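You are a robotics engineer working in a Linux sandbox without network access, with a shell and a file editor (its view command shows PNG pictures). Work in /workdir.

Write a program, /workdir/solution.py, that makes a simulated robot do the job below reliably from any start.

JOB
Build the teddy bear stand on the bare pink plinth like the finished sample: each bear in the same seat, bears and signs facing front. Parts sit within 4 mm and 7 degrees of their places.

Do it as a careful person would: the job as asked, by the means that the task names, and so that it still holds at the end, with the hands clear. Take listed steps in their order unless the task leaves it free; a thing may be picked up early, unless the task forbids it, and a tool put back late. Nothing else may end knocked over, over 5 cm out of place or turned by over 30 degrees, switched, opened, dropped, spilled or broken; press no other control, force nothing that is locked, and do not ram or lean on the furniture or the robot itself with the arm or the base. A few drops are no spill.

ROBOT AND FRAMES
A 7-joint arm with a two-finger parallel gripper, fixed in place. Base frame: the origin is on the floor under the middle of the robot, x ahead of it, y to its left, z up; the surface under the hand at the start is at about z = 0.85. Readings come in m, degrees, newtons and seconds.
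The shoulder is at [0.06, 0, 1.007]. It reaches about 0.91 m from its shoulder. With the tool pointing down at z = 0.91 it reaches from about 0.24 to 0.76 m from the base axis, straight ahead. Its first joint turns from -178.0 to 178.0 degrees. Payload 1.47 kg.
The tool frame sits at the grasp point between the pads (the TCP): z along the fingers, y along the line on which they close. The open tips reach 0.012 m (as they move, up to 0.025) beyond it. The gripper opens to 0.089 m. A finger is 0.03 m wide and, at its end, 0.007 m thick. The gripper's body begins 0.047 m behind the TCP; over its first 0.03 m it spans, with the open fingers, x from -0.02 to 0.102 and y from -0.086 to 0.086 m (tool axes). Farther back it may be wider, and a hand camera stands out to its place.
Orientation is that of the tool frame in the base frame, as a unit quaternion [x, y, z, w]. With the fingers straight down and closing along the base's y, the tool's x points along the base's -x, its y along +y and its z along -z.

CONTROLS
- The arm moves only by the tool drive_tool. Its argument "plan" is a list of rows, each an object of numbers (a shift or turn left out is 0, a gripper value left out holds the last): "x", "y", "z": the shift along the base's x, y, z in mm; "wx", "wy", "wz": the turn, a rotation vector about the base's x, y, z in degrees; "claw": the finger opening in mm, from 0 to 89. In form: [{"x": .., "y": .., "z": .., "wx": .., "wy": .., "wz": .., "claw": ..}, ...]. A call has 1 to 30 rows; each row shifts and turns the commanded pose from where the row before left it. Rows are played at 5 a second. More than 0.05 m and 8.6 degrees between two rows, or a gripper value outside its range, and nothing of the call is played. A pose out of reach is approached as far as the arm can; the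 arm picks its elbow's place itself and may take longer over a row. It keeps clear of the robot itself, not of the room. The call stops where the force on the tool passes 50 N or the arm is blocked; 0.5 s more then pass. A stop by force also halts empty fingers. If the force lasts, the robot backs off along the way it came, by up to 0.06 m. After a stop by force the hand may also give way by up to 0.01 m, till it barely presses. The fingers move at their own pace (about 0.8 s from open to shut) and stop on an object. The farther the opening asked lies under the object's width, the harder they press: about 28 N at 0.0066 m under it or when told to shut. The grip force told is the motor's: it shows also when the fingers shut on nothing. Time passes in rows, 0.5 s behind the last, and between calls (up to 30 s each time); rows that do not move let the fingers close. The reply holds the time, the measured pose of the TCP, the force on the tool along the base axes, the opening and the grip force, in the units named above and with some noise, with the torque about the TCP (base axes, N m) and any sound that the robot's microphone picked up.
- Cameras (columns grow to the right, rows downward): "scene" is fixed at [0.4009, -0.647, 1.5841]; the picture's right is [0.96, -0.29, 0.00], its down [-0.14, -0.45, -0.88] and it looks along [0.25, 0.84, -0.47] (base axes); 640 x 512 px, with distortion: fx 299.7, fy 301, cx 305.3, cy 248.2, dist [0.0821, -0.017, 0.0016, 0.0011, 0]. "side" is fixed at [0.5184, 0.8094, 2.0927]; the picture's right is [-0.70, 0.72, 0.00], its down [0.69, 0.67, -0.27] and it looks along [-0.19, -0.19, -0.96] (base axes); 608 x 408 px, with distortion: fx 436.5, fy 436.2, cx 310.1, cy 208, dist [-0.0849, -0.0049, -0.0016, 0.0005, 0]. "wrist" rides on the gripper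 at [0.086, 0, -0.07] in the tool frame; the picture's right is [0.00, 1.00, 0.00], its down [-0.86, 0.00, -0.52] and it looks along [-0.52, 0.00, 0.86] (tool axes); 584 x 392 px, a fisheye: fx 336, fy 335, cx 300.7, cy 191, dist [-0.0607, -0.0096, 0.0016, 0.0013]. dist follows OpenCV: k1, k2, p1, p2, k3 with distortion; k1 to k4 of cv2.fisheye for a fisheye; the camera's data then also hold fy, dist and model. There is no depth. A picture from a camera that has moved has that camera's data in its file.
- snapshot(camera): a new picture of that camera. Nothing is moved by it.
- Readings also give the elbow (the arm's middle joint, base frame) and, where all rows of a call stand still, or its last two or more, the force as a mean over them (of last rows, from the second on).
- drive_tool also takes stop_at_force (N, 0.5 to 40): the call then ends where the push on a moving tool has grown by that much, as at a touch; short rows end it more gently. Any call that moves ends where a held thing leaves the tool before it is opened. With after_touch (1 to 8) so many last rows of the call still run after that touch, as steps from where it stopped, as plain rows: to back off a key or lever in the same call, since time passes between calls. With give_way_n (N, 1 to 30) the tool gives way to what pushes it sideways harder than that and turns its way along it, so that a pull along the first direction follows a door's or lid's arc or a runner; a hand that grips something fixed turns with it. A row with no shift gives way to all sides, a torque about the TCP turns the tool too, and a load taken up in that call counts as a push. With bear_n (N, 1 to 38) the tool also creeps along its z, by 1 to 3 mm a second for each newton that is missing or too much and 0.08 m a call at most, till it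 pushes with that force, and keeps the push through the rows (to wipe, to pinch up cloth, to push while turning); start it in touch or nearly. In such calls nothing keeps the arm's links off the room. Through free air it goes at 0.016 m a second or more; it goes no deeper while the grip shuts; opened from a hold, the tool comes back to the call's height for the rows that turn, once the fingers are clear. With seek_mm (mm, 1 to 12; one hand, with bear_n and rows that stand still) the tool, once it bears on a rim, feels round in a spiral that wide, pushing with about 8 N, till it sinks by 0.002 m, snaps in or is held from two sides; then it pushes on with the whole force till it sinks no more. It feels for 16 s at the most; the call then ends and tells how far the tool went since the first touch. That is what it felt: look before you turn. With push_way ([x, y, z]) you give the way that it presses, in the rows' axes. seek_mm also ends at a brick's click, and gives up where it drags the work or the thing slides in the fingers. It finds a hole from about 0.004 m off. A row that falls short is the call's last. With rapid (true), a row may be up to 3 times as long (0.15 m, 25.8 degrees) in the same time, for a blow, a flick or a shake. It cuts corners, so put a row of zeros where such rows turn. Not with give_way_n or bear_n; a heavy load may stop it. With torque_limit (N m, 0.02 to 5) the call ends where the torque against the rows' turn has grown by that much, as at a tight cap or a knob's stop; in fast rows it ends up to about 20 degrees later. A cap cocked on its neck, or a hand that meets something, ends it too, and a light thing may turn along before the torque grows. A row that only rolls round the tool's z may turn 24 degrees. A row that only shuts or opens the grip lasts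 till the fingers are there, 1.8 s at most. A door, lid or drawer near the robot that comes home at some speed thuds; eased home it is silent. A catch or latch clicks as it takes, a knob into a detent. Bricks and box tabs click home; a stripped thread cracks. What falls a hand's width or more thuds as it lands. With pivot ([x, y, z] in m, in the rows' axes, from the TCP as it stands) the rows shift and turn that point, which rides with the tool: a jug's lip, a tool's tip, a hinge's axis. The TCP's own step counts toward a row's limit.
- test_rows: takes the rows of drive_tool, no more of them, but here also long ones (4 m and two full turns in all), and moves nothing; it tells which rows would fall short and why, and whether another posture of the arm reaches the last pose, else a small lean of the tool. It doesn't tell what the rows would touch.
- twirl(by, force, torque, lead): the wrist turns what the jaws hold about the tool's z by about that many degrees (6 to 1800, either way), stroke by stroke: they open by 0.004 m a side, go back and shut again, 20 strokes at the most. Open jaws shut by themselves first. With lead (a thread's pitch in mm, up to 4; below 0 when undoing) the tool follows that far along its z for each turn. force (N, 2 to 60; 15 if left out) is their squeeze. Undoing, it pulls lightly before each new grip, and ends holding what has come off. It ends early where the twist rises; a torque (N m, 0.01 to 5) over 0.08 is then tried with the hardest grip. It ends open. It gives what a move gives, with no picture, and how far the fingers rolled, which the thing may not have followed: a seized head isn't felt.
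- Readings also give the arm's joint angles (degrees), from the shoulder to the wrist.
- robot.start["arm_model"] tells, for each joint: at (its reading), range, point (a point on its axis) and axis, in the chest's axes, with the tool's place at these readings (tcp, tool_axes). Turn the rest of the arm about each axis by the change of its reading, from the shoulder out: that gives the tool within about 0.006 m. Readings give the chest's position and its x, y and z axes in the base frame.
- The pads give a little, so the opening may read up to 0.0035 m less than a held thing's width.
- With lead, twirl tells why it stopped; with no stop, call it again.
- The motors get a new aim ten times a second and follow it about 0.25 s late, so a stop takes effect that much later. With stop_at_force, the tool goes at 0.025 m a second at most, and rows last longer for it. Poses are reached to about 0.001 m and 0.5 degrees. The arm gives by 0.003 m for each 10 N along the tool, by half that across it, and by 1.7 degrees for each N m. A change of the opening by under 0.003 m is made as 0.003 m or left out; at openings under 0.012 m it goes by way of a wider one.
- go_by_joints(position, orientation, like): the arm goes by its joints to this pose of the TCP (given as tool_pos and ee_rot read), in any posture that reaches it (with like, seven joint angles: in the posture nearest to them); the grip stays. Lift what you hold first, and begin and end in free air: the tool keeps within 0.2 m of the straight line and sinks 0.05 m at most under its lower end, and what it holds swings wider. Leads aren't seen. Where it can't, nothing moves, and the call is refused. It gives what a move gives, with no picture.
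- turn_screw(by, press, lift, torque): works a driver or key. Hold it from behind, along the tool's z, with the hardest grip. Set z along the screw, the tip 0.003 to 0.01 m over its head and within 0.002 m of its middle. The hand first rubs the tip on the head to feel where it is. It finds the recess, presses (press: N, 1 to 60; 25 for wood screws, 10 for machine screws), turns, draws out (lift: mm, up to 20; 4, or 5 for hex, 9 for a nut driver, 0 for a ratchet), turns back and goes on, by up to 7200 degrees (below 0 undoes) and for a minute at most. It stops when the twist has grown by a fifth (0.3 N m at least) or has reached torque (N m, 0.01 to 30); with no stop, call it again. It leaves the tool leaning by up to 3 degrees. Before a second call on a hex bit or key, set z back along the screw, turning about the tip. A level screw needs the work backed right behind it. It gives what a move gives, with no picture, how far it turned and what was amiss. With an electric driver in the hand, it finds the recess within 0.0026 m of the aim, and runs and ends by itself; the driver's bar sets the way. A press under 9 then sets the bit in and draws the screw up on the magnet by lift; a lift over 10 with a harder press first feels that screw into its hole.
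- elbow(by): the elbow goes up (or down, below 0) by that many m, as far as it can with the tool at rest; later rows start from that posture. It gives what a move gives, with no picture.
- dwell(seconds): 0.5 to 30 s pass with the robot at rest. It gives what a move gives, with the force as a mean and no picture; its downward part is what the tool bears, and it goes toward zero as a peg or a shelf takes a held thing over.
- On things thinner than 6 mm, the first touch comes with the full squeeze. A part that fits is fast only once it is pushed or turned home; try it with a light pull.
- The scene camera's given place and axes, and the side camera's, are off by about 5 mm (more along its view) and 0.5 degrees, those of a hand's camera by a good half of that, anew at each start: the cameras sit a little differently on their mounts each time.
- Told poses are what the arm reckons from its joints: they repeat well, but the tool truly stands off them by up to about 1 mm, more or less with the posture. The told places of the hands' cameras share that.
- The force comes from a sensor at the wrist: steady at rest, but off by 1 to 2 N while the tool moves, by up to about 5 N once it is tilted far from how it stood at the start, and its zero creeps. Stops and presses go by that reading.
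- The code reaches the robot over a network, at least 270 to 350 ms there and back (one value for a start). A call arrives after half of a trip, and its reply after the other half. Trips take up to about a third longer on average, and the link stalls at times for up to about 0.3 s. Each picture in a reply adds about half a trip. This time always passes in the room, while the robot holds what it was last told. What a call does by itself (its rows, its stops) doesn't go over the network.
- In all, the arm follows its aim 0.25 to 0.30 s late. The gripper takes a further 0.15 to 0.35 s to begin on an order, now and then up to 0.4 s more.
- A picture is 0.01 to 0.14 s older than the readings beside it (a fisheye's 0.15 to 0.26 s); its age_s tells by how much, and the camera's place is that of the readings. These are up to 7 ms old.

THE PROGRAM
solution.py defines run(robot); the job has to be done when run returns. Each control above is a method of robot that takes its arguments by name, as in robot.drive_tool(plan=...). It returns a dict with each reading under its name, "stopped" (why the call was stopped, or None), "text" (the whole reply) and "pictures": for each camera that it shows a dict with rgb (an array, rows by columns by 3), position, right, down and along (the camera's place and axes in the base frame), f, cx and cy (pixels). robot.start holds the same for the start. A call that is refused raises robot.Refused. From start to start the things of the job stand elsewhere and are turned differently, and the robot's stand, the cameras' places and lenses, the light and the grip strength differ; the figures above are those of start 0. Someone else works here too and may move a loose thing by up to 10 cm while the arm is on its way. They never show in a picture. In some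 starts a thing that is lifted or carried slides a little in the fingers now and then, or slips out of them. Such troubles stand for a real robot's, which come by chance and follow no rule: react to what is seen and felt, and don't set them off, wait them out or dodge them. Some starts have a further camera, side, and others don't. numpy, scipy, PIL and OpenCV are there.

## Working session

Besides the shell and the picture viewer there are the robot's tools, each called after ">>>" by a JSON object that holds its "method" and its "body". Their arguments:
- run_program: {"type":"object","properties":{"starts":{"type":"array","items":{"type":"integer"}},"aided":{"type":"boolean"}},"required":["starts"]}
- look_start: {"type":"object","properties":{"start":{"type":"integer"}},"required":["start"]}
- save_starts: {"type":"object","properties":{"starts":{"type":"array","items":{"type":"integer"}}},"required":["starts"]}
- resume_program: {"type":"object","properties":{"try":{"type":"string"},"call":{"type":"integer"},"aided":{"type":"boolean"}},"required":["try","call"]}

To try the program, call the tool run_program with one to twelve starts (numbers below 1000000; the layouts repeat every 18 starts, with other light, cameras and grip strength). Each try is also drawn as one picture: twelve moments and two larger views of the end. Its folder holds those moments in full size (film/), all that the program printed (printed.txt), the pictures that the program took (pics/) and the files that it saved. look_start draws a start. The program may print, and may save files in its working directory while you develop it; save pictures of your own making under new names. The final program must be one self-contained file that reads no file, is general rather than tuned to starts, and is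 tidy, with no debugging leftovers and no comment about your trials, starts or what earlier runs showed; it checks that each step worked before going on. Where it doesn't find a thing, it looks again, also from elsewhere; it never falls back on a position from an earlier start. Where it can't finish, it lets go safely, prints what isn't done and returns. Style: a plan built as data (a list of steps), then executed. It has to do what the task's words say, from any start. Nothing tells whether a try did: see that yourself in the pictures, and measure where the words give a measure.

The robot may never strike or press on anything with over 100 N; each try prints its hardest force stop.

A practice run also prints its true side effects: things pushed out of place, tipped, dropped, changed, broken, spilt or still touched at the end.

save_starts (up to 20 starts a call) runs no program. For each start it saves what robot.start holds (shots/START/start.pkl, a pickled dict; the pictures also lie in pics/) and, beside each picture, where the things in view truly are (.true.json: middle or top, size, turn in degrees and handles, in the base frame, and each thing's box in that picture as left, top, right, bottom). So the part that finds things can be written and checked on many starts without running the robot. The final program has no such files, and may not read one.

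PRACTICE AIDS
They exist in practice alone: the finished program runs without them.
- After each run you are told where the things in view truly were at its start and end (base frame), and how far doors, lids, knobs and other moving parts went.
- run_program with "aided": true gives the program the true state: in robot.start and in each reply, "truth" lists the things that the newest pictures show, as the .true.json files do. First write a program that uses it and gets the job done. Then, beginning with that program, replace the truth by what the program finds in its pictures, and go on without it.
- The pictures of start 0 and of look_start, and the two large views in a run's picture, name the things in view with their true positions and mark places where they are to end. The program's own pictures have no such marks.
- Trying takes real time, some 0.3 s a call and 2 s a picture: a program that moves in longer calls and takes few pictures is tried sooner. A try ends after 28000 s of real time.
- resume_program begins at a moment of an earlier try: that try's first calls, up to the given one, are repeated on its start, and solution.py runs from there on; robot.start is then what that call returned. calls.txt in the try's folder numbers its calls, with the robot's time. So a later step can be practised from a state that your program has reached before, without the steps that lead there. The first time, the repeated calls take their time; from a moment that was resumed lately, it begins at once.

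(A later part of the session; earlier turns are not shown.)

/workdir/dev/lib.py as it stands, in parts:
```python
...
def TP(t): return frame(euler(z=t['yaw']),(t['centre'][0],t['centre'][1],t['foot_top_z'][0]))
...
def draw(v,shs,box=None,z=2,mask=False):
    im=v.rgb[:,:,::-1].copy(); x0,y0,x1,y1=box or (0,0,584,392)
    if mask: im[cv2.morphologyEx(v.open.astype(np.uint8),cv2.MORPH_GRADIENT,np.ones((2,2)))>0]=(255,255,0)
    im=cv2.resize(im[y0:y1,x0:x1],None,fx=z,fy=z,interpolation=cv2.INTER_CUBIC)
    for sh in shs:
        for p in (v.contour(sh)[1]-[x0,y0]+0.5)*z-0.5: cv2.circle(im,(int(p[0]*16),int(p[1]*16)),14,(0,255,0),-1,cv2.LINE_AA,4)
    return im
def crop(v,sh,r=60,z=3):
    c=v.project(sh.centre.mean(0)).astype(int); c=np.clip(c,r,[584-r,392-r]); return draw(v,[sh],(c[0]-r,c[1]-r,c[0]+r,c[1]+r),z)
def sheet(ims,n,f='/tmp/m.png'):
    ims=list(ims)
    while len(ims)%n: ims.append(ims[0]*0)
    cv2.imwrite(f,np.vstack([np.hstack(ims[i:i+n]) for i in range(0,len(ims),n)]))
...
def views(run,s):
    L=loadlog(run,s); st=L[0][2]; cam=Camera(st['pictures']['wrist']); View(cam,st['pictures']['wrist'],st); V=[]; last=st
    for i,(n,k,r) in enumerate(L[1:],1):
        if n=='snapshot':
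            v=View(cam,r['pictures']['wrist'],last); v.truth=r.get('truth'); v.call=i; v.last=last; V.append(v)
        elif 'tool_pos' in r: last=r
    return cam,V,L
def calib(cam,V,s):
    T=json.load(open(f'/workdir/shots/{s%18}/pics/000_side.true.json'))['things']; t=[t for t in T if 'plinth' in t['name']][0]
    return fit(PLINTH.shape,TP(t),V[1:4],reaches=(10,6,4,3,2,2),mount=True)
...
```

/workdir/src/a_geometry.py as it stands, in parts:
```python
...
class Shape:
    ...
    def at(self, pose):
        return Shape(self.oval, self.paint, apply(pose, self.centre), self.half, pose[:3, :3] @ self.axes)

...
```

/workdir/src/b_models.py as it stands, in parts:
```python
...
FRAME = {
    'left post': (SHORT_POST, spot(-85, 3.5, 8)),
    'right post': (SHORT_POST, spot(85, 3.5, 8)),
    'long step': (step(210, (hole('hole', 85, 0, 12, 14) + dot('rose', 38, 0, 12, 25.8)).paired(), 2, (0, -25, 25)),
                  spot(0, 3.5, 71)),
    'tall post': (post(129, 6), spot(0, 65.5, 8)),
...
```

```bash
cd /workdir && cat src/c_vision.py src/d_scene.py
```

```text
# ---------------------------------------------------------------- seeing

# Colour relative to the table's, and the least and most of it that light and shade leave.
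PALETTE = {
    'table': ((1, 1, 1), 0.55, 1.3), 'white': ((0.94, 0.96, 1.07), 0.6, 1.5),
    'plinth': ((1.03, 0.5, 0.7), 0.5, 1.25), 'rose': ((1.21, 1.03, 1.22), 0.7, 1.2),
    'red': ((0.75, 0.26, 0.32), 0.5, 1.5), 'pink': ((0.9, 0.66, 0.82), 0.55, 1.35),
    'yellow': ((0.81, 0.72, 0.4), 0.55, 1.4), 'purple': ((0.55, 0.45, 0.78), 0.5, 1.5),
    'brown': ((0.55, 0.41, 0.33), 0.5, 1.4), 'lemon': ((1.1, 1.01, 0.18), 0.5, 1.3), 'stick': ((0.95, 0.92, 0.98), 0.5, 1.4),
    'berry': ((0.78, 0.39, 0.52), 0.5, 1.4),
    'wood': ((0.81, 0.69, 0.53), 0.65, 1.3), 'hole': ((0.42, 0.41, 0.41), 0.4, 1.6),
    'socket': ((0.36, 0.17, 0.23), 0.3, 1.6), 'dark': ((0.3, 0.26, 0.22), 0, 1.3),
    'floor': ((0.29, 0.31, 0.36), 0.2, 1.9),
}
EVEN = 0.3  # a fit to a paint that speaks neither for nor against it
RESTING = np.array([10 * MM, 10 * MM, 0.3 * MM, 0.1 * DEG, 0.1 * DEG, 20 * DEG])  # how far a pose may be off
FREE = np.array([10 * MM] * 3 + [10 * DEG] * 3)


def tool_pose(reading):
    return frame(Rotation.from_quat(reading['ee_rot']).as_matrix(), reading['tool_pos'])


class Camera:
    """What all wrist pictures share: the lens, the colour cast and how the camera sits on its mount."""

    def __init__(self, picture):
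        self.focal = np.array([picture['f'], picture['fy']])
        self.middle = np.array([picture['cx'], picture['cy']])
        self.bend = np.r_[picture['dist'][3::-1], 1]
        self.mount = np.eye(4)
        self.seats, self.tints = [], []
        self.level = 170.0

    @staticmethod
    def told(picture):
        axes = np.array([picture['right'], picture['down'], picture['along']]).T
        return frame(Rotation.from_matrix(axes).as_matrix(), picture['position'])

    @property
    def seat(self):
        """The camera's told pose in the tool frame."""
        return twist(np.median(self.seats, axis=0))

    def project(self, points):
        off = np.hypot(points[..., 0], points[..., 1]) + 1e-12
        angle = np.minimum(np.arctan2(off, points[..., 2]), 1.6)
        return points[..., :2] * (angle * np.polyval(self.bend, angle ** 2) / off)[..., None] * self.focal + self.middle

    def white(self, rgb):
        """The table's colour in this picture. The first pictures that show much of it settle its tint."""
        pixels = rgb[::3, ::3].reshape(-1, 3) + 1.0
        light = pixels.mean(1)
        tint = pixels / light[:, None]
        pale = (tint.min(1) > 0.55 * tint.max(1)) & (light > max(60, np.median(light))) & (pixels.max(1) < 252)
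        if not self.tints or (len(self.tints) < 9 and pale.mean() > 0.25):
            self.tints.append(np.median(tint[pale] if pale.any() else tint, axis=0))
        cast = np.median(self.tints, axis=0)
        table = (np.abs(tint - cast).max(1) < 0.03) & (light > 60)
        if table.mean() > 0.03:
            self.level = np.percentile(light[table], 60)
        return (cast * self.level).astype(np.float32)


class View:
    """One wrist picture."""

    def __init__(self, camera, picture, reading):
        self.camera, self.rgb, self.told = camera, picture['rgb'], camera.told(picture)
        seat = inv(tool_pose(reading)) @ self.told
        camera.seats.append(np.r_[seat[:3, 3], rotvec(seat[:3, :3])])
        self.tool = self.told @ inv(camera.seat)
        self.white = camera.white(self.rgb)
        self.shade = 0.45 if self.tool[2, 3] < TABLE + 0.25 else 1  # what a hand this low leaves of the light
        self.maps = {}
        hidden = np.zeros(self.rgb.shape[:2], np.uint8)
        for corners in fingers(reading['opening']).at(self.tool).corners():
            cv2.fillConvexPoly(hidden, cv2.convexHull(self.project(corners).astype(np.int32)), 1)
        hidden[[0, -12]], hidden[-12:], hidden[:, [0, -1]] = 1, 1, 1
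        self.open = cv2.dilate(hidden, np.ones((11, 11), np.uint8)) == 0

    @property
    def pose(self):
        return self.told @ self.camera.mount

    @property
    def eye(self):
        return self.pose[:3, 3]

    def project(self, points):
        return self.camera.project(apply(inv(self.pose), points))

    def pick(self, image, pixels):
        """The image's values at these pixels; its border stands for what lies outside."""
        rows, columns = image.shape[:2]
        return image[np.clip(pixels[..., 1] + 0.5, 0, rows - 1).astype(int),
                     np.clip(pixels[..., 0] + 0.5, 0, columns - 1).astype(int)]

    def shows(self, points):
        return self.pick(self.open, self.project(points))

    def like(self, paint):
        """For each pixel, from 0 to 1, how well it fits the paint."""
        if paint not in self.maps:
            colour, least, most = PALETTE[paint]
            colour = np.float32(colour)
            seen = cv2.GaussianBlur(self.rgb.astype(np.float32), (0, 0), 0.7)
            sound = (seen < 250).astype(np.float32)
            seen /= self.white
            burnt = cv2.split((1 - sound) * seen / colour)
            amount = (sound * seen) @ colour / (sound @ colour ** 2 + 1e-6)
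            amount = np.clip(np.max([amount, *burnt], axis=0), least * self.shade, most)
            miss = seen - np.minimum(amount[..., None] * colour, 255 / self.white)
            paler = np.float32(unit(1 - colour * colour.sum() / (colour @ colour)))
            gloss = (miss @ paler) ** 2
            far = ((miss * miss) @ np.ones(3, np.float32) - gloss) / 0.03 ** 2 + gloss / (0.025 + 0.22 * colour.std()) ** 2
            fit = 1 / (1 + (far / 2) ** 2)
            if paint == 'white':
                fit *= fit / (fit + self.like('table') / 2 + 1e-3)
            self.maps[paint] = np.where(self.open, fit, EVEN).astype(np.float16)
        return self.maps[paint]

    def contour(self, shape):
        """Visible outline points, their pixels and outward normals, pixels a metre outwards, and paints."""
        eye = self.eye
        pixel = np.linalg.norm(shape.centre[0] - eye) / self.camera.focal[0]
        points, tangents, pieces = shape.outline(eye, 2.5 * pixel)
        out = unit(np.cross(tangents, points - eye))
        out *= np.sign(((points - shape.centre[pieces]) * out).sum(1))[:, None]
        inner, _ = shape.cast(eye, points - 0.6 * pixel * out - eye)
        outer, depth = shape.cast(eye, points + 0.9 * pixel * out - eye)
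        paints = np.r_[shape.paint, ['air']]
        pixels = self.project(points)
        keep = (inner == pieces) & (paints[outer] != paints[pieces]) & (depth > 0.98) & self.pick(self.open, pixels)
        points, pixels, out = points[keep], pixels[keep], out[keep]
        normals = unit(self.project(points + 1e-4 * unit(tangents[keep])) - pixels)[:, ::-1] * [1, -1]
        gain = ((self.project(points + 1e-4 * out) - pixels) * normals).sum(1) / 1e-4
        return points, pixels, normals * np.sign(gain)[:, None], out * np.abs(gain)[:, None], paints[pieces[keep]]

    def edges(self, pixels, normals, paints, reach):
        """How far along each normal the paint's edge lies, and how clear that edge is (0 to 1)."""
        steps = np.arange(-reach - 2, reach + 2.1, 0.5)
        lines = (pixels[:, None] + steps[:, None] * normals[:, None]).astype(np.float32)
        side = np.float32(normals[:, None, ::-1] * [1, -1])
        image = self.rgb.astype(np.float32)
        tones = sum(cv2.remap(image, lines + k * side, None, cv2.INTER_LINEAR) for k in (-1, 0, 1)) / 3 / self.white
        slope = np.gradient(tones, axis=1) * 2
        sharp = np.linalg.norm(2 * slope - slope.mean(2, keepdims=True), axis=2)
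        inside = np.zeros_like(sharp)
        for paint in set(paints):
            k = paints == paint
            inside[k] = self.pick(self.like(paint), lines[k] - 2 * normals[k, None])
        merit = np.sqrt(sharp) * (0.35 + inside) * np.exp(-0.5 * (steps / reach) ** 2) * self.pick(self.open, lines)
        merit[:, 1:-1] *= (sharp[:, 1:-1] >= sharp[:, :-2]) & (sharp[:, 1:-1] >= sharp[:, 2:])
        best, row = merit[:, 4:-4].argmax(1) + 4, np.arange(len(pixels))
        window = best[:, None] + np.arange(-4, 5)
        rise = np.gradient(tones ** 2.2, axis=1)
        weight = (rise[row[:, None], window] * rise[row, best][:, None]).sum(2)
        weight = np.maximum(weight - 0.25 * weight.max(1, keepdims=True), 0) + 1e-12
        clear = np.clip(sharp[row, best] / 0.03 - 0.5, 0, 1) * (merit[row, best] > 0)
        return (weight * steps[window]).sum(1) / weight.sum(1), clear * np.clip(0.3 + 2 * inside[row, best], 0, 1)


def fit(shape, pose, views, slack=RESTING, about=None, hiding=None, reaches=(5, 4, 3, 2, 2), mount=False):
    """Moves the pose till the shape's outline lies on the pictures' edges, and with mount the camera too.

    slack tells how far the pose may be off, along and round the axes of the frame about (else the base's).
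    Gives the pose and the share of the outline that lies on an edge.
    """
    about = frame(origin=pose[:3, 3]) if about is None else about
    camera, local, share = views[0].camera, inv(about) @ pose, 0
    slack = np.r_[slack, [4 * MM] * 3 + [0.5 * DEG] * 3 if mount else [1e-9] * 6]
    moved = np.zeros(12)
    for reach in reaches:
        placed = shape.at(about @ local)
        rows, misses, clears, weights, bounds = [], [], [], [], []
        for view in views:
            points, pixels, normals, gain, paints = view.contour(placed + hiding if hiding else placed)
            if len(points) < 5:
                continue
            miss, clear = view.edges(pixels, normals, paints, reach)
            rows.append(np.hstack([sign * part @ axes[:3, :3] for sign, axes in ((1, about), (-1, view.pose))
                                   for part in (gain, np.cross(points - axes[:3, 3], gain))]))
            misses.append(miss)
            clears.append(clear)
            weights.append(clear * min(1, 40 / len(miss)))
            bounds.append(np.hypot(0.5, 0.4 * MM * np.linalg.norm(gain, axis=1)))
        if not rows:
            return pose, 0
        rows, misses, clears, weights, bounds = map(np.concatenate, (rows, misses, clears, weights, bounds))
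        step = np.zeros(12)
        for _ in range(6):
            weight = weights / bounds ** 2 / (1 + ((misses - rows @ step) / np.maximum(bounds, reach / 2 - 0.5)) ** 2)
            step = np.linalg.solve(rows.T * weight @ rows + np.diag(slack ** -2),
                                   rows.T * weight @ misses - moved / slack ** 2)
        moved += step
        about = about @ twist(step[:6])
        camera.mount = camera.mount @ twist(step[6:])
        share = np.mean(clears * (np.abs(misses - rows @ step) < 1.3 * bounds))
    return trued(about @ local), share


def resemblance(shape, view, shifts, hiding=None):
    """How well the picture's colours fit the shape, from -1 to 1, at each of these shifts of it."""
    corners = shape.corners().reshape(-1, 3)
    middle, size = (corners.min(0) + corners.max(0)) / 2, np.linalg.norm(np.ptp(corners, axis=0))
    across = np.linalg.svd((middle - view.eye)[None])[2][1:]
    line = np.linspace(-0.55, 0.55, 40) * size
    points = middle + lattice(line, line) @ across
    pieces, depth = shape.cast(view.eye, points - view.eye)
    solid = pieces >= 0
    ring = ndimage.binary_dilation(solid.reshape(40, 40), iterations=2).ravel() & ~solid
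    if hiding:
        solid &= depth < hiding.cast(view.eye, points - view.eye)[1] + 1e-3
    paints = np.where(solid, shape.paint[pieces], '')
    areas = [(paint, paints == paint, np.sqrt((paints == paint).sum())) for paint in set(paints) - {''}]
    total = sum(weight for _, _, weight in areas) + 1e-9
    pixels, moves = view.project(points), view.project(middle + shifts) - view.project(middle)
    score = np.zeros(len(shifts))
    for paint, area, weight in areas + [(shape.paint[0], ring, -0.6 * total)]:
        fits = view.pick(view.like(paint), pixels[area] + moves[:, None])
        score += (fits.mean(1, dtype=np.float32) - EVEN) * weight / total
    return score / 0.88


def match(shape, poses, views, shifts=np.zeros((1, 3)), hiding=None):
    """The best of these poses at the best of these shifts, and its resemblance."""
    scores = np.array([np.mean([resemblance(shape.at(pose), view, shifts, hiding) for view in views], 0) for pose in poses])
    i, j = np.unravel_index(scores.argmax(), scores.shape)
    return shifted(poses[i], shifts[j]), scores[i, j]


def slides(radius, count=6):
    line = np.linspace(-radius, radius, 2 * count + 1)
    return lattice(line, line, [0])


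def turns(pose, angles):
    return [frame(euler(z=angle) @ pose[:3, :3], pose[:3, 3]) for angle in angles]


def chart(paint, points, views):
    """For each point, how well the pictures that show it agree on this paint there."""
    votes, voters = np.zeros(len(points)), np.zeros(len(points))
    for view in views:
        near = np.flatnonzero(np.abs(points - view.eye).max(1) < 0.7)
        pixels = view.project(points[near])
        seen = view.pick(view.open, pixels)
        votes[near] += view.pick(view.like(paint), pixels) * seen
        voters[near] += seen
    return votes / (voters + 0.5)


def blobs(paint, height, size, views):
    """Places over the table with a patch of this paint, about this size, at this height; the clearest first."""
    cell = max(4 * MM, size / 4)
    line = (np.arange(4 * int(0.55 / cell)) + 0.5) * cell - 1.1
    ground = lattice(line[1::4], line[1::4], [TABLE])
    coarse = (chart('table', ground, views) + chart('plinth', ground, views) / 2).reshape(len(line) // 4, -1)
    top = np.kron(ndimage.gaussian_filter(coarse, (0.03 + size) / cell / 4), np.ones((4, 4)))
    points, patch = lattice(line, line, [height]), np.zeros_like(top)
    patch[top > 0.02] = chart(paint, points[top.ravel() > 0.02], views)
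    score = ndimage.gaussian_filter(patch, size / cell) - ndimage.gaussian_filter(patch, 2.5 * size / cell)
    peaks = np.flatnonzero((score == ndimage.maximum_filter(score, int(3 * size / cell))) & (score > 0.02) & (top > 0.1))
    return points[peaks[np.argsort(-score.ravel()[peaks])]]


# ---------------------------------------------------------------- what stands where

@dataclass(eq=False)
class Thing:
    name: str
    kind: Kind
    pose: np.ndarray = None  # None while it is lost or in the hand
    last: np.ndarray = None  # its pose when it was lost

    @property
    def middle(self):
        return apply(self.last if self.pose is None else self.pose, self.kind.middle)

    def lose(self, last):
        self.pose, self.last = None, last


@dataclass(eq=False)
class Sighting:
    pose: np.ndarray
    colour: float  # the resemblance
    outline: float  # the share of the outline that lies on edges

    @property
    def merit(self):
        return self.outline + self.colour / 2

    @property
    def likely(self):
        return (self.colour > 0.15 and self.outline > 0.38 and self.merit > 0.55) or (self.colour > 0 and self.outline > 0.7)

    @property
    def certain(self):
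        return self.colour > 0.2 and self.merit > 0.8


def best_of(sightings):
    return max(sightings, key=lambda seen: seen.merit, default=Sighting(None, 0, 0))


def best_views(point, views, count=3):
    """The views that show this point best: near, central and not behind the fingers."""
    around = point + lattice(*[[-0.025, 0, 0.025]] * 3)

    def cost(view):
        aside = np.linalg.norm(view.project(point) - view.camera.middle) / 400
        return np.linalg.norm(point - view.eye) * (1 + aside ** 2) + 1 - view.shows(around).mean()
    return sorted((view for view in views if view.shows(point)), key=cost)[:count]


def judge(kind, pose, views, slack=RESTING, hiding=None, about=None):
    """Fits a thing to the pictures from this pose on."""
    pose, outline = fit(kind.shape, pose, views, slack, about, hiding)
    return Sighting(pose, match(kind.shape, [pose], views, hiding=hiding)[1], outline)


def sight(kind, poses, views, radius, hiding=None):
    """Looks for a thing within the radius of one of these poses."""
    pose, colour = match(kind.shape, poses, views, slides(radius, 5))
    if colour < 0.1:
        return Sighting(pose, colour, 0)
    pose, _ = match(kind.shape, turns(pose, (0, -5, 5)), views, slides(radius / 5, 3))
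    return judge(kind, pose, views, hiding=hiding)


def sight_fallen(kind, point, floor, views, hiding=None):
    """Looks for a thing that lies in any way on this floor, or leans there, with its patch near the point."""
    shifts, guesses = slides(max(1.5 * kind.patch[1], 0.8 * kind.shape.half[0].max()), 5), []
    for rest in kind.rests:
        poses = [shifted(pose, np.r_[(point - apply(pose, kind.patch[0] * UP))[:2], floor])
                 for pose in turns(rest, range(0, 360, 15))]
        guesses += [match(kind.shape, half, views, shifts) for half in (poses[:12], poses[12:])]
    guesses.sort(key=lambda guess: -guess[1])
    sightings = []
    for pose, colour in guesses[:6]:
        if colour < max(0.1, guesses[0][1] - 0.2):
            break
        for angle in (14, 10, 7, 4):
            poses = [pivoted(pose, apply(pose, kind.middle), angle * DEG * axis)
                     for axis in (0 * UP, *np.eye(3), *-np.eye(3))]
            pose, _ = match(kind.shape, poses, views, lattice(*[[-0.5, 0, 0.5]] * 3) * angle * MM)
        pose = judge(kind, pose, views, FREE, hiding).pose
        sightings.append(judge(kind, pose, views, FREE, hiding))
    return best_of(sightings)


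def lettered_side(pose, views):
    """A sign's pose with its front on the side that bears the lettering."""
    points = apply(pose, lattice(np.linspace(-14, 14, 15), [0], np.linspace(128, 148, 11)) * MM)
    vote = 0
    for view in views:
        facing = -unit(view.eye - points.mean(0)) @ pose[:3, 1]
        if view.shows(points).all():
            tones = view.pick(view.rgb, view.project(points))[:, 1] / view.white[1]
            vote += facing ** 3 * (min(tones.std(), 0.12) - 0.06)
    return pose if vote >= 0 else pose @ spot(yaw=180)


def read_sample(pose, views, kinds, places):
    """Which of these kinds the sample has at each of these places, and the least lead over another reading."""
    scores = np.zeros((len(places), len(kinds)))
    for i, place in enumerate(places):
        for j, kind in enumerate(kinds.values()):
            seeing = best_views(apply(pose @ place, kind.patch[0] * UP), views)
            scores[i, j] = match(kind.shape, [pose @ place], seeing, slides(3 * MM, 1))[1] if seeing else 0
    rows, chosen = linear_sum_assignment(-scores)
    kept = scores[rows, chosen]
    swapped = scores[:, chosen] + scores[:, chosen].T - kept - kept[:, None]
    return [list(kinds)[j] for j in chosen], -swapped[np.triu_indices(len(places), 1)].max()


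class Scene:
    """The things of the job, and the room that everything else on the table takes up."""

    def __init__(self):
        self.plinth, self.sample, self.holder = Thing('plinth', PLINTH), Thing('sample', SAMPLE), Thing('holder', HOLDER)
        kinds = {**{name: kind for name, (kind, _) in FRAME.items()}, **SIGNS, **BEARS}
        self.parts = {name: Thing(name, kind) for name, kind in kinds.items()}
        self.things = [self.plinth, self.sample, self.holder, *self.parts.values()]
        self.clutter = np.zeros((0, 3))  # points on whatever else stands on the table
        self.bare = np.zeros((0, 3))  # points of the table where something can be set down

    def others(self, thing=None):
        return [other for other in self.things if other is not thing and other.pose is not None]

    def hiding(self, thing, pose):
        """The known things near this pose, as something that can only hide the thing."""
        near = [other.kind.shape.at(other.pose) for other in self.others(thing)
                if np.linalg.norm(other.middle - pose[:3, 3]) < 0.22]
        return joined(near).blank() if near else None

    def taken(self, thing, pose):
        """Whether the thing, at this pose, would lie within another."""
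        bulk, bulks = thing.kind.bulk.at(pose), [other.kind.bulk.at(other.pose) for other in self.others(thing)]
        return any(min(other.distance(bulk.centre).min(), bulk.distance(other.centre).min()) < -3 * MM for other in bulks)

    def floor(self, point):
        """The height of the level top under this point."""
        tops = [other.kind.bulk.at(other.pose) for other in self.others()
                if not other.kind.holds and other is not self.sample]
        return max([TABLE] + [2 - top.cast(np.r_[point[:2], 2], -UP[None])[1][0] for top in tops])

    def on_plinth(self, thing):
        x, y, _ = apply(inv(self.plinth.pose), thing.middle)
        return (np.abs([x, y]) < PLINTH.bulk.half[0, :2]).all()

    def move_plinth(self, pose):
        change = pose @ inv(self.plinth.pose)
        for thing in [other for other in self.others() if self.on_plinth(other)]:
            thing.pose = trued(change @ thing.pose)

    def examine(self, thing, point, views, fallen):
        """The best sighting of the thing with its patch near this point, where no known thing is."""
        kind, (height, size) = thing.kind, thing.kind.patch
        pose, seeing = frame(origin=(*point[:2], TABLE + kind.foot)), best_views(point, views)
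        if not seeing:
            return best_of([])
        hiding = self.hiding(thing, pose)
        radius = max(1.4 * size, 0.8 * kind.shape.half[0, 0])
        sightings = [sight(kind, turns(pose, range(0, 360 // kind.sides, 15)), seeing, radius, hiding)]
        if fallen:
            sightings.append(sight_fallen(kind, point, self.floor(point), seeing, hiding))
        seen = best_of(seen for seen in sightings if seen.outline and not self.taken(thing, seen.pose))
        seen.outline = min(seen.outline, 0.4 * len(seeing))
        if kind.lettered and seen.outline:
            seen.pose = lettered_side(seen.pose, views)
        print('   ', thing.name, point.round(3), round(seen.colour, 2), round(seen.outline, 2), seen.outline and round(np.arccos(seen.pose[2, 2] * .999999) / DEG))  #D
        return seen

    def patches(self, thing, height, views):
        """The patches of the thing's paint at this height that are within reach and on no known thing."""
        points = blobs(thing.kind.shape.paint[0], height, thing.kind.patch[1], views)
        radius = np.hypot(points[:, 0], points[:, 1])
        points = points[(radius > 0.3) & (radius < 0.9)]
        for other in self.others(thing):
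            points = points[other.kind.bulk.at(other.pose).distance(points) > 0]
        return list(points)

    def leads(self, thing, views, fallen=False):
        """Sightings of the thing, standing on the table or else fallen anywhere; the best first."""
        kind, sightings = thing.kind, []
        points = self.patches(thing, TABLE + kind.foot + kind.patch[0], views)[:4 if fallen else 15]
        if fallen:
            lying = 1.5 * min(apply(rest, kind.middle)[2] for rest in kind.rests)
            for floor in {TABLE} | {round(self.floor(other.middle), 2) for other in self.others()}:
                points += [point for point in self.patches(thing, floor + lying, views)[:10]
                           if abs(self.floor(point) - floor) < 0.01]
            points.sort(key=lambda point: np.linalg.norm(point - thing.middle))
        for point in points:
            sightings.append(self.examine(thing, point, views, fallen))
            if sightings[-1].certain:
                break
        return sorted((seen for seen in sightings if seen.merit > 0.35), key=lambda seen: -seen.merit)

    def carve(self, views):
        """Takes as clutter all room over the table through which no picture shows table, floor or a known thing."""
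        cell = 0.01
        line, heights = np.arange(-1.1, 1.1, cell), TABLE + np.arange(0.015, 0.3, cell)
        points = lattice(line, line, heights)
        radius = np.hypot(points[:, 0], points[:, 1])
        left, seen = np.flatnonzero((radius > 0.3) & (radius < 1.05)), np.zeros(len(points), np.uint8)
        for view in views:
            depth = self.free_depth(view)
            pixels = view.project(points[left])
            shown = view.pick(view.open, pixels)
            seen[left] += shown
            left = left[~shown | (np.linalg.norm(points[left] - view.eye, axis=1) > view.pick(depth, pixels))]
        solid = np.zeros(len(points), bool)
        solid[left] = seen[left] > 1
        solid = ndimage.binary_opening(solid.reshape(len(line), len(line), -1), np.ones((2, 2, 2)))
        solid &= ndimage.binary_dilation(solid[..., :4].any(2))[..., None]
        solid = ndimage.binary_propagation(solid & (heights == heights[0]), mask=solid)
        self.clutter = points[(solid & ~ndimage.binary_erosion(solid)).ravel()]

        ground = lattice(line, line, [TABLE])
        bare = chart('table', ground, views) > 0.3
        for part in self.others():
            if part.kind.grips:
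                bare |= part.kind.bulk.at(part.pose).distance(ground) < 0.02
        bare = ndimage.binary_erosion(ndimage.binary_closing(bare.reshape(len(line), -1)), iterations=3)
        self.bare = ground[bare.ravel()]

    def free_depth(self, view):
        """For each pixel, how far from the camera there is surely nothing unknown."""
        def areas(mask, gaps, least):
            mask = cv2.morphologyEx(mask.astype(np.uint8), cv2.MORPH_OPEN, np.ones((3, 3)))
            mask = cv2.morphologyEx(mask, cv2.MORPH_CLOSE, np.ones((gaps, gaps)))
            return cv2.morphologyEx(mask, cv2.MORPH_OPEN, np.ones((least, least)))
        bare = areas((view.like('table') > 0.6) | (view.rgb.min(2) > 248), 5, 7) | areas(view.like('floor') > 0.6, 9, 45)
        depth = cv2.dilate(bare, np.ones((3, 3))).astype(np.float32) * 9
        for thing in self.others():
            bulk = thing.kind.bulk.at(thing.pose)
            bulk.half = bulk.half + 4 * MM
            for i, centre in enumerate(bulk.centre):
                outline = cv2.convexHull(view.project(bulk.part(i).skin(0.03)).astype(np.int32))
                inside = cv2.fillConvexPoly(np.zeros_like(bare), outline, 1) > 0
                depth[inside] = np.maximum(depth[inside], np.linalg.norm(centre - view.eye) + np.linalg.norm(bulk.half[i]))
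        return depth

    def obstacles(self, but=None):
        return np.vstack([self.clutter] + [apply(other.pose, other.kind.skin) for other in self.others(but)])
```

```bash
cd /workdir && cat src/e_motion.py src/y_debug.py; cat dev/lib.py dev/score.py dev/d.sh dev/make.py; ls src runs | head -60
```

```text
# ---------------------------------------------------------------- reach and room

class Trouble(Exception):
    """A move or a check did not go as it should."""


class Arm:
    """The arm's kinematics, with the elbow up."""
    MAST = np.array([-0.13, 0.17])  # the post on the robot's own stand

    def __init__(self, start):
        model, chest = start['arm_model'], frame(np.array(start['chest axes']).T, start['chest position'])
        self.zero, self.range = np.array(model['at']) * DEG, np.array(model['range']) * DEG
        self.points, self.axes = apply(chest, np.array(model['point'])), unit(model['axis'] @ chest[:3, :3].T)
        self.tool = chest @ frame(Rotation.from_matrix(np.array(model['tool_axes']).T).as_matrix(), model['tcp'])
        self.shoulder = self.points[0] * [1, 1, 0]

    def polar(self, pose):
        """The pose's bearing, radius and height, and how far its camera is turned from straight outwards."""
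        x, y, z = pose[:3, 3] - self.shoulder
        bearing, side = np.arctan2(y, x), np.arctan2(pose[0, 1], -pose[1, 1])
        return np.array([bearing, np.hypot(x, y), z, (side - bearing + np.pi) % (2 * np.pi) - np.pi])

    def point(self, bearing, radius, height):
        return self.shoulder + [radius * np.cos(bearing), radius * np.sin(bearing), height]

    def forward(self, joints):
        moved, points, axes = np.eye(4), [], []
        for point, axis, angle in zip(self.points, self.axes, joints - self.zero):
            points.append(apply(moved, point))
            axes.append(moved[:3, :3] @ axis)
            turn = rot(axis * angle)
            moved = moved @ frame(turn, point - turn @ point)
        tool = moved @ self.tool
        return tool, np.array(points), np.array(axes)

    def joints(self, pose):
        """Joint angles that reach the pose with room to spare, or None."""
        bearing, _, _, roll = self.polar(pose)
        joints = np.array([bearing, 0.3, 0, 1.5, 0, 1.3, -roll])
        for _ in range(25):
            tool, points, axes = self.forward(joints)
            miss = np.r_[pose[:3, 3] - tool[:3, 3], 0.3 * rotvec(pose[:3, :3] @ tool[:3, :3].T)]
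            if np.linalg.norm(miss) < 0.5 * MM:
                spare = np.minimum(joints - self.range[:, 0], self.range[:, 1] - joints) / DEG
                from_mast = np.linalg.norm(np.linspace(points[3], points[5], 8)[:, :2] - self.MAST, axis=1).min()
                return joints if spare.min() > 18 and joints[3] < 143 * DEG and from_mast > 0.12 else None
            jacobian = np.vstack([np.cross(axes, tool[:3, 3] - points).T, 0.3 * axes.T])
            jacobian[:, 2] = 0
            change = jacobian.T @ np.linalg.solve(jacobian @ jacobian.T + 1e-4 * np.eye(6), miss)
            joints += change * min(1, 0.5 / np.abs(change).max())
        return None

    def reaches(self, *poses):
        return all(self.joints(pose) is not None for pose in poses)

    def raised(self, pose, height, pull=0):
        """The pose at this height or its own, drawn in by the pull and as far as its reach needs; or None."""
        bearing, radius, own, _ = self.polar(pose)
        for inwards in np.arange(pull, 0.3, 0.015):
            high = frame(pose[:3, :3], self.point(bearing, radius - inwards, max(own, height)))
            if self.reaches(high):
                return high
        return None

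    def sweep(self, start, end):
        """Poses on an arc round the shoulder that turn the hand within the range of its last joint."""
        a, b = self.polar(start), self.polar(end)
        turn = (b - a) @ [1, 0, 0, 1]
        distance, angle = gap(start, end)
        if angle < 20:
            turn = 0
        tilt = rotvec(start[:3, :3].T @ rot(-turn * UP) @ end[:3, :3])
        count = int(max(distance / 0.025, (abs(turn) + np.linalg.norm(tilt)) / DEG / 7)) + 1
        return [frame(rot(turn * t * UP) @ start[:3, :3] @ rot(tilt * t), self.point(*(a + (b - a) * t)[:3]))
                for t in np.linspace(0, 1, count + 1)[1:]]


APPROACH = 0.06  # the straight way in to a part
HOVER = 0.015  # how far a part is lifted clear of what bore it


def backed(pose, by):
    return shifted(pose, -by * pose[:3, 2])


def lowest(body, pose):
    return apply(pose, body.corners())[..., 2].min()


class Room:
    """Finds grips and routes that keep the hand, and what it holds, clear of the scene."""

    def __init__(self, arm, scene, but=None):
        self.arm, self.points = arm, scene.obstacles(but)

    def clearance(self, body, poses):
        """The least distance, up to 0.03 m, between the scene and this body or the wrist at these poses."""
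        corners = body.corners().reshape(-1, 3)
        least, low, high = 0.03, corners.min(0) - 0.03, corners.max(0) + 0.03
        for pose in poses:
            local = apply(inv(pose), self.points)
            local = local[((local > low) & (local < high)).all(1)]
            back = unit((self.arm.shoulder - pose[:3, 3]) * [1, 1, 0])
            wrist = pose[:3, 3] - 0.25 * pose[:3, 2] + 0.076 * unit(back - pose[:3, 2] * (back @ pose[:3, 2]))
            tall = self.points[self.points[:, 2] > wrist[2] - 0.09]
            along = np.clip((tall - wrist) @ back, 0, 0.15)
            least = min(least, body.distance(local).min(initial=1), lowest(PALM, pose) - TABLE - 4 * MM,
                        np.linalg.norm(tall - wrist - along[:, None] * back, axis=1).min(initial=1) - 0.055)
        return least

    def route(self, start, end, body):
        """Up, across and down, as low as leaves room to spare."""
        best, best_cost = None, np.inf
        tight = min(0.01, self.clearance(body, [start, end]) - MM)
        floor = TABLE + 0.02 + max(pose[2, 3] - lowest(body, pose) for pose in (start, end))
        level = max(floor, min(start[2, 3], end[2, 3]))
        for cost, rise, pull in sorted((rise + 1.5 * pull, rise, pull)
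                                       for rise in np.arange(0, 0.3, 0.015) for pull in (0, 0.05, 0.1)):
            if cost >= best_cost:
                break
            first, last = (self.arm.raised(pose, level + rise, pull) for pose in (start, end))
            if first is None or last is None:
                continue
            up, across, down = self.arm.sweep(start, first), self.arm.sweep(first, last), self.arm.sweep(last, end)
            room, legs = self.clearance(body, [first] + across), self.clearance(body, up + down)
            cost += 15 * max(0, 0.018 - room) + 30 * max(0, tight - legs) + (min(room, legs) < min(tight, 2 * MM))
            if cost < best_cost and self.arm.reaches(*across[::2]):
                best, best_cost = up + across + down, cost
        print('    route', round(best_cost, 3), best and round(max(p[2, 3] for p in best), 3), round(tight, 4))  #D
        if best_cost >= 1:
            raise Trouble('there is no clear way')
        return best

    def spread(self, grip, poses):
        """The opening that leaves most room round the part and the fingers at these poses, and that room."""
        options = []
        for side in (8 * MM, 4.5 * MM):
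            opening = min(grip.width + 2 * side, 0.088)
            room = self.clearance(PALM + fingers(opening), poses)
            options.append((min(room, 1.5 * side), opening))
            if room > 1.5 * side:
                break
        return max(options)[::-1]

    def choose(self, kind, pose, places):
        """The best grip on a part at this pose that also serves at one of the places, and that place; or None."""
        options, lift = [], (kind.sunk + HOVER) * UP
        for grip, place in itertools.product(kind.grips_at(pose), places):
            take, put = pose @ grip.pose, place @ grip.pose
            if max(take[2, 2], put[2, 2]) < -0.5:
                rolls = np.array([self.arm.polar(take)[3], self.arm.polar(put)[3]]) / np.pi
                leans = (np.arcsin([take[2, 0], put[2, 0]]) / DEG - 8) / 45
                cost = grip.cost + 0.5 * (leans @ leans + rolls @ rolls) + 0.3 * np.ptp(rolls)
                options.append((cost + 2 * gap(pose, place)[0], grip, place, take, put))
        best, best_cost, at_take = None, np.inf, {}
        for cost, grip, place, take, put in sorted(options, key=lambda option: option[0]):
            if cost >= best_cost:
                break
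            if grip not in at_take:
                at_take[grip] = self.room_for(grip, [take, backed(take, 0.025), shifted(take, lift), backed(take, APPROACH)])
            if at_take[grip] < MM:
                continue
            rooms = np.array([at_take[grip], self.room_for(grip, [put, shifted(put, lift)])])
            cost += (((0.012 - rooms) / 0.009) ** 2).sum() * 2
            if rooms.min() > MM and cost < best_cost:
                best, best_cost = (grip, place), cost
                note = rooms  #D
        if best:  #D
            print('    grip', round(best_cost, 2), note.round(4), 'lean', [round(np.arcsin((p @ best[0].pose)[2, 0]) / DEG) for p in (pose, best[1])], 'w', round(best[0].width, 4), 'roll', [round(self.arm.polar(p @ best[0].pose)[3] / DEG) for p in (pose, best[1])])  #D
        return best

    def room_for(self, grip, poses):
        """The room round the fingers at these poses; none if the first is too low or one is out of reach."""
        usable = lowest(fingers(grip.width), poses[0]) > TABLE + 0.5 * MM and self.arm.reaches(poses[0], poses[-1])
        return self.spread(grip, poses)[1] if usable else 0

    def free_places(self, kind, lie, spots):
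        """Poses in which a part can be set down, lying as given, on the freest of these spots of the table."""
        bulk, near = kind.bulk.at(lie), cKDTree(self.points[:, :2])
        spots = spots[[0.42 < np.linalg.norm(spot[:2] - self.arm.shoulder[:2]) < 0.64 for spot in spots]]
        table, free, places = cKDTree(spots[:, :2]), near.query(spots[:, :2])[0], []
        for _ in range(8):
            if not free.size or free.max() < 0.02:
                break
            middle = spots[free.argmax()]
            free[np.linalg.norm(spots - middle, axis=1) < 0.07] = 0
            for turn in turns(frame(origin=middle), range(0, 360, 30)):
                under = apply(turn, bulk.skin(0.01))[:, :2]
                if near.query(under)[0].min() > 0.015 and table.query(under)[0].max() < 0.05:
                    places.append(turn @ lie)
        return places




import pickle, sys, traceback, time as _time
class Logged:
    NAMES = {'plinth': 'bear stand plinth', 'sample': 'finished sample', 'holder': 'post holder', 'left post': 'short post', 'right post': 'short post'}
    def __init__(s, robot):
        s.robot, s.start, s.Refused, s.log, s.truth, s.n = robot, robot.start, robot.Refused, [('start', {}, s.pack(robot.start))], robot.start.get('truth'), 0
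    def pack(s, r):
        r = dict(r); r['pictures'] = {k: {**p, 'rgb': cv2.imencode('.png', p['rgb'])[1]} for k, p in (r.get('pictures') or {}).items() if k == 'wrist'}
        return r
    def __getattr__(s, name):
        def call(**kw):
            r = getattr(s.robot, name)(**kw); s.log.append((name, kw, s.pack(r)))
            if name == 'snapshot':
                s.truth = r.get('truth'); print('  [pic %d call %d]' % (s.n, len(s.log) - 1)); s.n += 1
            if r.get('stopped'): print('  [call %d stopped: %s]' % (len(s.log) - 1, r['stopped'][:45]))
            snd = [l for l in r['text'].split('\n') if 'sound' in l or 'heard' in l]
            if snd: print('  [call %d %s]' % (len(s.log) - 1, snd))
            return r
        return call
    def off(s, thing, pose):
        name = s.NAMES.get(thing.name, 'pocket bear' if 'bear' in thing.name else thing.name)
        c = thing.kind.bulk.at(pose).corners().reshape(-1, 3); c = apply(pose, np.array([0, 0, thing.kind.bulk.corners()[..., 2].max() / 2]))
        ts = [t for t in s.truth or [] if t['name'] == name]
        if not ts: return ''
        t = min(ts, key=lambda t: np.linalg.norm(c - t['centre'])); sym = 360 / thing.kind.sides
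        return 'TRUE off %s yaw %.1f tilt %s' % (((c - t['centre']) / MM).round(1), (np.arctan2(pose[1, 0], pose[0, 0]) / DEG - t.get('yaw', 0) + sym / 2) % sym - sym / 2, t.get('tilt'))
    def __enter__(s):
        s.out = sys.stdout; sys.stdout = open('debug.txt', 'w', buffering=1); s.t = _time.process_time()
    def __exit__(s, kind, err, tb):
        if err: traceback.print_exception(err, file=sys.stdout)
        sys.stdout = s.out; print(open('debug.txt').read().strip().split('\n')[-1][:200]); pickle.dump(s.log, open('log.pkl', 'wb'))
        print('cpu', round(_time.process_time() - s.t), 'pics', s.n, repr(err))
        return True

def debug_run(robot):
    robot = Logged(robot)
    with robot:
        Builder(robot).run()
import pickle,glob,time,sys
exec(''.join(open(f).read() for f in sorted(glob.glob('/workdir/src/[a-y]_*.py'))))
np.set_printoptions(precision=3,suppress=True,linewidth=170)
def alltruth(L):
    out=[]
    for r in L:
        for t in r.get('truth') or []:
            if not any(o['name']==t['name'] and np.linalg.norm(np.array(o['centre'])-t['centre'])<0.004 for o in out): out.append(t)
    return out
def TP(t): return frame(euler(z=t['yaw']),(t['centre'][0],t['centre'][1],t['foot_top_z'][0]))
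def toolof(r): return frame(Rotation.from_quat(r['ee_rot']).as_matrix(),r['tool_pos'])
def load(run,s,first=()):
    L=pickle.load(open(f'/workdir/runs/{run}_start{s}/log.pkl','rb')); st=pickle.load(open(f'/workdir/shots/{s%18}/start.pkl','rb'))
    cam=Camera(st['pictures']['wrist']); View(cam,st['pictures']['wrist'],st)
    V=[View(cam,r['pictures']['wrist'],r['last']) for r in L]
    for v,r in zip(V,L): v.tag=r['tag']; v.truth=r.get('truth')
    return cam,V,alltruth(L)
def yawof(p): return np.degrees(np.arctan2(p[1,0],p[0,0]))
def err(p,t,sym=360): 
    q=TP(t); return np.r_[(p[:3,3]-q[:3,3])*1000,(yawof(p)-yawof(q)+sym/2)%sym-sym/2].round(1)
def draw(v,shs,box=None,z=2,mask=False):
    im=v.rgb[:,:,::-1].copy(); x0,y0,x1,y1=box or (0,0,584,392)
    if mask: im[cv2.morphologyEx(v.open.astype(np.uint8),cv2.MORPH_GRADIENT,np.ones((2,2)))>0]=(255,255,0)
    im=cv2.resize(im[y0:y1,x0:x1],None,fx=z,fy=z,interpolation=cv2.INTER_CUBIC)
    for sh in shs:
        for p in (v.contour(sh)[1]-[x0,y0]+0.5)*z-0.5: cv2.circle(im,(int(p[0]*16),int(p[1]*16)),14,(0,255,0),-1,cv2.LINE_AA,4)
    return im
def crop(v,sh,r=60,z=3):
    c=v.project(sh.centre.mean(0)).astype(int); c=np.clip(c,r,[584-r,392-r]); return draw(v,[sh],(c[0]-r,c[1]-r,c[0]+r,c[1]+r),z)
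def sheet(ims,n,f='/tmp/m.png'):
    ims=list(ims)
    while len(ims)%n: ims.append(ims[0]*0)
    cv2.imwrite(f,np.vstack([np.hstack(ims[i:i+n]) for i in range(0,len(ims),n)]))
def loadlog(run,s):
    L=pickle.load(open(glob.glob(f'/workdir/runs/{int(run):03d}_start{s}/log.pkl')[0],'rb'))
    for n,k,r in L:
        for p in (r.get('pictures') or {}).values():
            if p['rgb'].ndim<3: p['rgb']=cv2.imdecode(p['rgb'],1)
    return L
def views(run,s):
    L=loadlog(run,s); st=L[0][2]; cam=Camera(st['pictures']['wrist']); View(cam,st['pictures']['wrist'],st); V=[]; last=st
    for i,(n,k,r) in enumerate(L[1:],1):
        if n=='snapshot':
            v=View(cam,r['pictures']['wrist'],last); v.truth=r.get('truth'); v.call=i; v.last=last; V.append(v)
        elif 'tool_pos' in r: last=r
    return cam,V,L
def calib(cam,V,s):
    T=json.load(open(f'/workdir/shots/{s%18}/pics/000_side.true.json'))['things']; t=[t for t in T if 'plinth' in t['name']][0]
    return fit(PLINTH.shape,TP(t),V[1:4],reaches=(10,6,4,3,2,2),mount=True)
import json
def pics(V,ix,n=4,z=.7): sheet([cv2.putText(cv2.resize(V[i].rgb[:,:,::-1],None,fx=z,fy=z),str(i),(5,20),0,.7,(0,255,255),2) for i in ix],n)
import pickle,glob,sys,re,numpy as np
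PL={'short post':[(-85,3.5,45),(85,3.5,45)],'long step':[(0,3.5,77)],'tall post':[(0,65.5,72.5)],'square step':[(0,65.5,132)],'sale sign':[(100,71.5,95)],'heart sign':[(-100,71.5,88.5)],
 'pocket bear':[(0,-60,63),(-80,-60,63),(80,-60,63),(-38,3.5,120),(38,3.5,120),(0,65.5,175)]}
SY={'short post':90,'tall post':90,'square step':90,'long step':180}
for d in sorted(glob.glob(f'/workdir/runs/{int(sys.argv[1]):03d}_start*'),key=lambda d:int(d.split('start')[1])):
    L=pickle.load(open(d+'/log.pkl','rb')); S=[r['truth'] for n,k,r in L if n=='snapshot' and r.get('truth')][-3:]
    txt=open(d+'/debug.txt').read(); out=[]
    if S:
        T=[t for s in S[::-1] for t in s]; P=[t for t in T if 'plinth' in t['name']]
        if P:
            P=P[0]; a=np.radians(P['yaw']); R=np.array([[np.cos(a),-np.sin(a),0],[np.sin(a),np.cos(a),0],[0,0,1]]); worst=[0,0]
            for n,ps in PL.items():
                for p in ps:
                    g=R@p+np.r_[P['centre'][:2],.85]*1000; ts=[t for t in T if t['name']==n]
                    if not ts: out.append(n+' unseen'); continue
                    t=min(ts,key=lambda t:np.linalg.norm(np.array(t['centre'])*1000-g)); e=np.linalg.norm(np.array(t['centre'])*1000-g); sy=SY.get(n,360)
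                    y=max(abs((t['yaw']-P['yaw']+sy/2)%sy-sy/2),t['tilt']); worst=np.maximum(worst,[e,y])
                    if e>2.5 or y>3: out.append(f'{n}{p[:2]} {e:.1f}mm {y:.0f}deg')
            out.insert(0,f'worst {worst[0]:.1f}mm {worst[1]:.0f}deg')
    ev=[l.strip()[:110] for l in txt.split('\n') if re.search(r'^[a-z ]+: |SLID|heard|found|refused|again|Error|Not in|stopped: (?!stopped in row \d+: the force on the tool cha)',l)]
    hops=len(re.findall('seated',txt)); pl=[float(x) for x in re.findall(r'    plinth (0\.\d+|0|1\.0) \[',txt)]
    print(d.split('/')[-1],'|',' '.join(out),'| seated',hops,'plinth min',min(pl,default=None),'clock',L[-2][2].get('clock') or L[-1][2].get('clock'))
    for e in ev[:int(sys.argv[2]) if len(sys.argv)>2 else 12]: print('     ',e)
#!/bin/bash
# d.sh run start : debug from the first step on
f=$(ls /workdir/runs/$(printf %03d $1)_start$2/debug.txt)
awk '/^left post [0-9]/{p=1} p' $f | sed -e 's/  *\]/]/g;s/\[  */[/g;s/TRUE off/T/;s/^  *//' | awk '/^\[pic/{printf "%s|",$2; next} /stopped: stopped in row [0-9]*: the force on the tool cha/{next} {print}' | cut -c1-170 | grep -v '^File\|^self\.\|^ *[~^]*$'
import glob,sys
final=len(sys.argv)>1
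src=''.join(open(f).read() for f in sorted(glob.glob('/workdir/src/[a-x]_*.py' if final else '/workdir/src/[a-y]_*.py')))
if final: src=''.join(l for l in src.splitlines(True) if not l.rstrip().endswith('#D'))
open('/workdir/solution.py','w').write(src); compile(src,'s','exec'); print(len(src.splitlines()),'lines')
runs:
002_start7
003_start0
004_start0
005_start0
006_start0
007_start0
007_start1
007_start10
007_start11
007_start2
007_start3
007_start4
007_start5
007_start6
007_start7
007_start8
007_start9
008_start0
009_start6
010_start0
011_start0
012_start0
013_start0
014_start0
015_start0
016_start0
017_start0
018_start0
019_start0
020_start0
021_start0
022_start1
022_start2
022_start3
023_start1
024_start0
024_start11
024_start2

src:
a_geometry.py
b_models.py
c_vision.py
d_scene.py
e_motion.py
f_builder.py
y_debug.py
```

```bash
cd /workdir && bash dev/d.sh 24 0 | grep -n -B3 -A3 "tall post" | head -50; cat > /tmp/a.py <<'E'
exec(open('/workdir/dev/lib.py').read())
cam,V,L=views(24,0); print(calib(cam,V,0)[1])
ims=[]
for i in (92,96):
    v=V[i]; t=[t for t in v.truth if t['name']=='tall post'][0]; print(t)
    sh=FRAME['tall post'][0].shape.at(TP(t))
    ims+= [draw(v,[sh],z=1)[:360,100:460], crop(v,sh,60,3)]
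sheet(ims,2)
E
python /tmp/a.py
```

```text
125-plinth 0.94 [-0.1 -0.1 -0.] 0.01
126-seated 0.6 [0.7, 0.5, 0.6]
127-79|check white bear 0.44 0.92 moved 0.5 mm 0.8 deg T [0.4 -0.4 -0.7] yaw -0.1 tilt 0
128:tall post 416.0
129-grip 0.66 [0.0112 0.012] lean [8, 8] w 0.02 roll [-38, -19]
130-route 0.0 1.13 0.01
131:80|check tall post 0.25 0.39 moved 0.7 mm 1.9 deg T [0.2 -0.5  0.6] yaw 2.7 tilt 0
132:tall post: the tall post is not where it was
133:81|82|83|check tall post 0.42 0.58 moved 0.1 mm 1.5 deg T [-0.  -1.   0.6] yaw 3.0 tilt 0
134-check sale sign 0.52 0.82 moved 0.2 mm 0.9 deg T [-0.3 -0.4 -0.5] yaw -0.7 tilt 0
135-check heart sign 0.55 0.66 moved 1.3 mm 1.3 deg T [0.1 -0.   0.3] yaw 0.2 tilt 0
136:tall post 437.2
137-grip 0.66 [0.0115 0.012] lean [8, 8] w 0.02 roll [-39, -19]
138:84|check tall post 0.21 0.35 moved 0.4 mm 1.8 deg T [0.2 -0.6  0.6] yaw 1.3 tilt 0
139:tall post: the tall post is not where it was
140:85|86|87|check tall post 0.42 0.61 moved 0.2 mm 0.4 deg T [0.1 -0.8  0.6] yaw 2.6 tilt 0
141-check sale sign 0.52 0.84 moved 0.3 mm 0.1 deg T [-0.2 -0.3 -0.6] yaw -0.7 tilt 0
142-check heart sign 0.54 0.73 moved 0.3 mm 0.1 deg T [0.1  0.  -0.] yaw 0.2 tilt 0
143:tall post 457.3
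144-grip 0.65 [0.0118 0.012] lean [8, 8] w 0.02 roll [-40, -19]
145:88|check tall post 0.22 0.4 moved 0.2 mm 1.7 deg T [0.3 -1.   0.7] yaw 0.9 tilt 0
146:tall post: the tall post is not where it was
147:89|90|91|check tall post 0.45 0.63 moved 0.3 mm 0.5 deg T [-0.1 -1.   0.7] yaw 2.1 tilt 0
148-check sale sign 0.55 0.82 moved 0.3 mm 0.2 deg T [-0.1 -0.5 -0.7] yaw -0.9 tilt 0
149-check heart sign 0.52 0.69 moved 0.3 mm 0.2 deg T [0.1 -0.1 -0.3] yaw 0.1 tilt 0
150:tall post 477.4
151-grip 0.65 [0.0118 0.012] lean [8, 8] w 0.02 roll [-40, -19]
152:92|check tall post 0.22 0.35 moved 0.7 mm 1.3 deg T [0.3 -0.5  0.7] yaw 0.9 tilt 0
153:tall post: the tall post is not where it was
154:93|94|95|check tall post 0.42 0.6 moved 0.3 mm 0.9 deg T [0.2 -0.9  0.8] yaw 3.0 tilt 0
155-check sale sign 0.53 0.8 moved 0.4 mm 0.1 deg T [-0.2 -0.1 -0.7] yaw -0.7 tilt 0
156-check heart sign 0.54 0.73 moved 0.2 mm 0.2 deg T [-0.   0.1 -0.4] yaw 0.2 tilt 0
157:tall post 497.8
158-grip 0.65 [0.0118 0.012] lean [8, 8] w 0.02 roll [-39, -19]
159:96|check tall post 0.21 0.33 moved 0.3 mm 1.8 deg T [0.4 -0.7  0.8] yaw 1.2 tilt 0
160:tall post: the tall post is not where it was
161:97|98|99|check tall post 0.44 0.62 moved 0.2 mm 0.5 deg T [0.  -0.9  0.8] yaw 2.5 tilt 0
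162-check sale sign 0.52 0.79 moved 0.3 mm 0.1 deg T [0.  -0.2 -0.8] yaw -0.8 tilt 0
163-check heart sign 0.55 0.68 moved 0.2 mm 0.1 deg T [0.1  0.1 -0.6] yaw 0.3 tilt 0
164:tall post 517.9
165-grip 0.65 [0.0119 0.012] lean [8, 8] w 0.02 roll [-40, -19]
166:100|check tall post 0.22 0.4 moved 0.5 mm 1.2 deg T [0.4 -0.6  0.8] yaw 1.3 tilt 0
167:tall post: the tall post is not where it was
168:101|102|103|check tall post 0.42 0.58 moved 0.1 mm 1.0 deg T [0.  -0.9  0.8] yaw 1.5 tilt 0
169-check sale sign 0.52 0.81 moved 0.1 mm 0.2 deg T [-0.  -0.3 -0.9] yaw -0.7 tilt 0
170-check heart sign 0.54 0.72 moved 0.2 mm 0.2 deg T [0.2  0.1 -0.9] yaw 0.1 tilt 0
171:tall post 538.2
172-grip 0.65 [0.012 0.012] lean [8, 8] w 0.02 roll [-41, -19]
173:104|check tall post 0.2 0.4 moved 0.3 mm 1.4 deg T [0.1 -0.7  0.8] yaw 0.2 tilt 0
174:tall post: the tall post is not where it was
0.8853378
{'name': 'tall post', 'centre': [0.092, 0.643, 0.92], 'size': [0.02, 0.02, 0.129], 'yaw': -45.0, 'tilt': 0, 'foot_top_z': [0.856, 0.985]}
{'name': 'tall post', 'centre': [0.092, 0.643, 0.92], 'size': [0.02, 0.02, 0.129], 'yaw': -45.0, 'tilt': 0, 'foot_top_z': [0.856, 0.985]}
```

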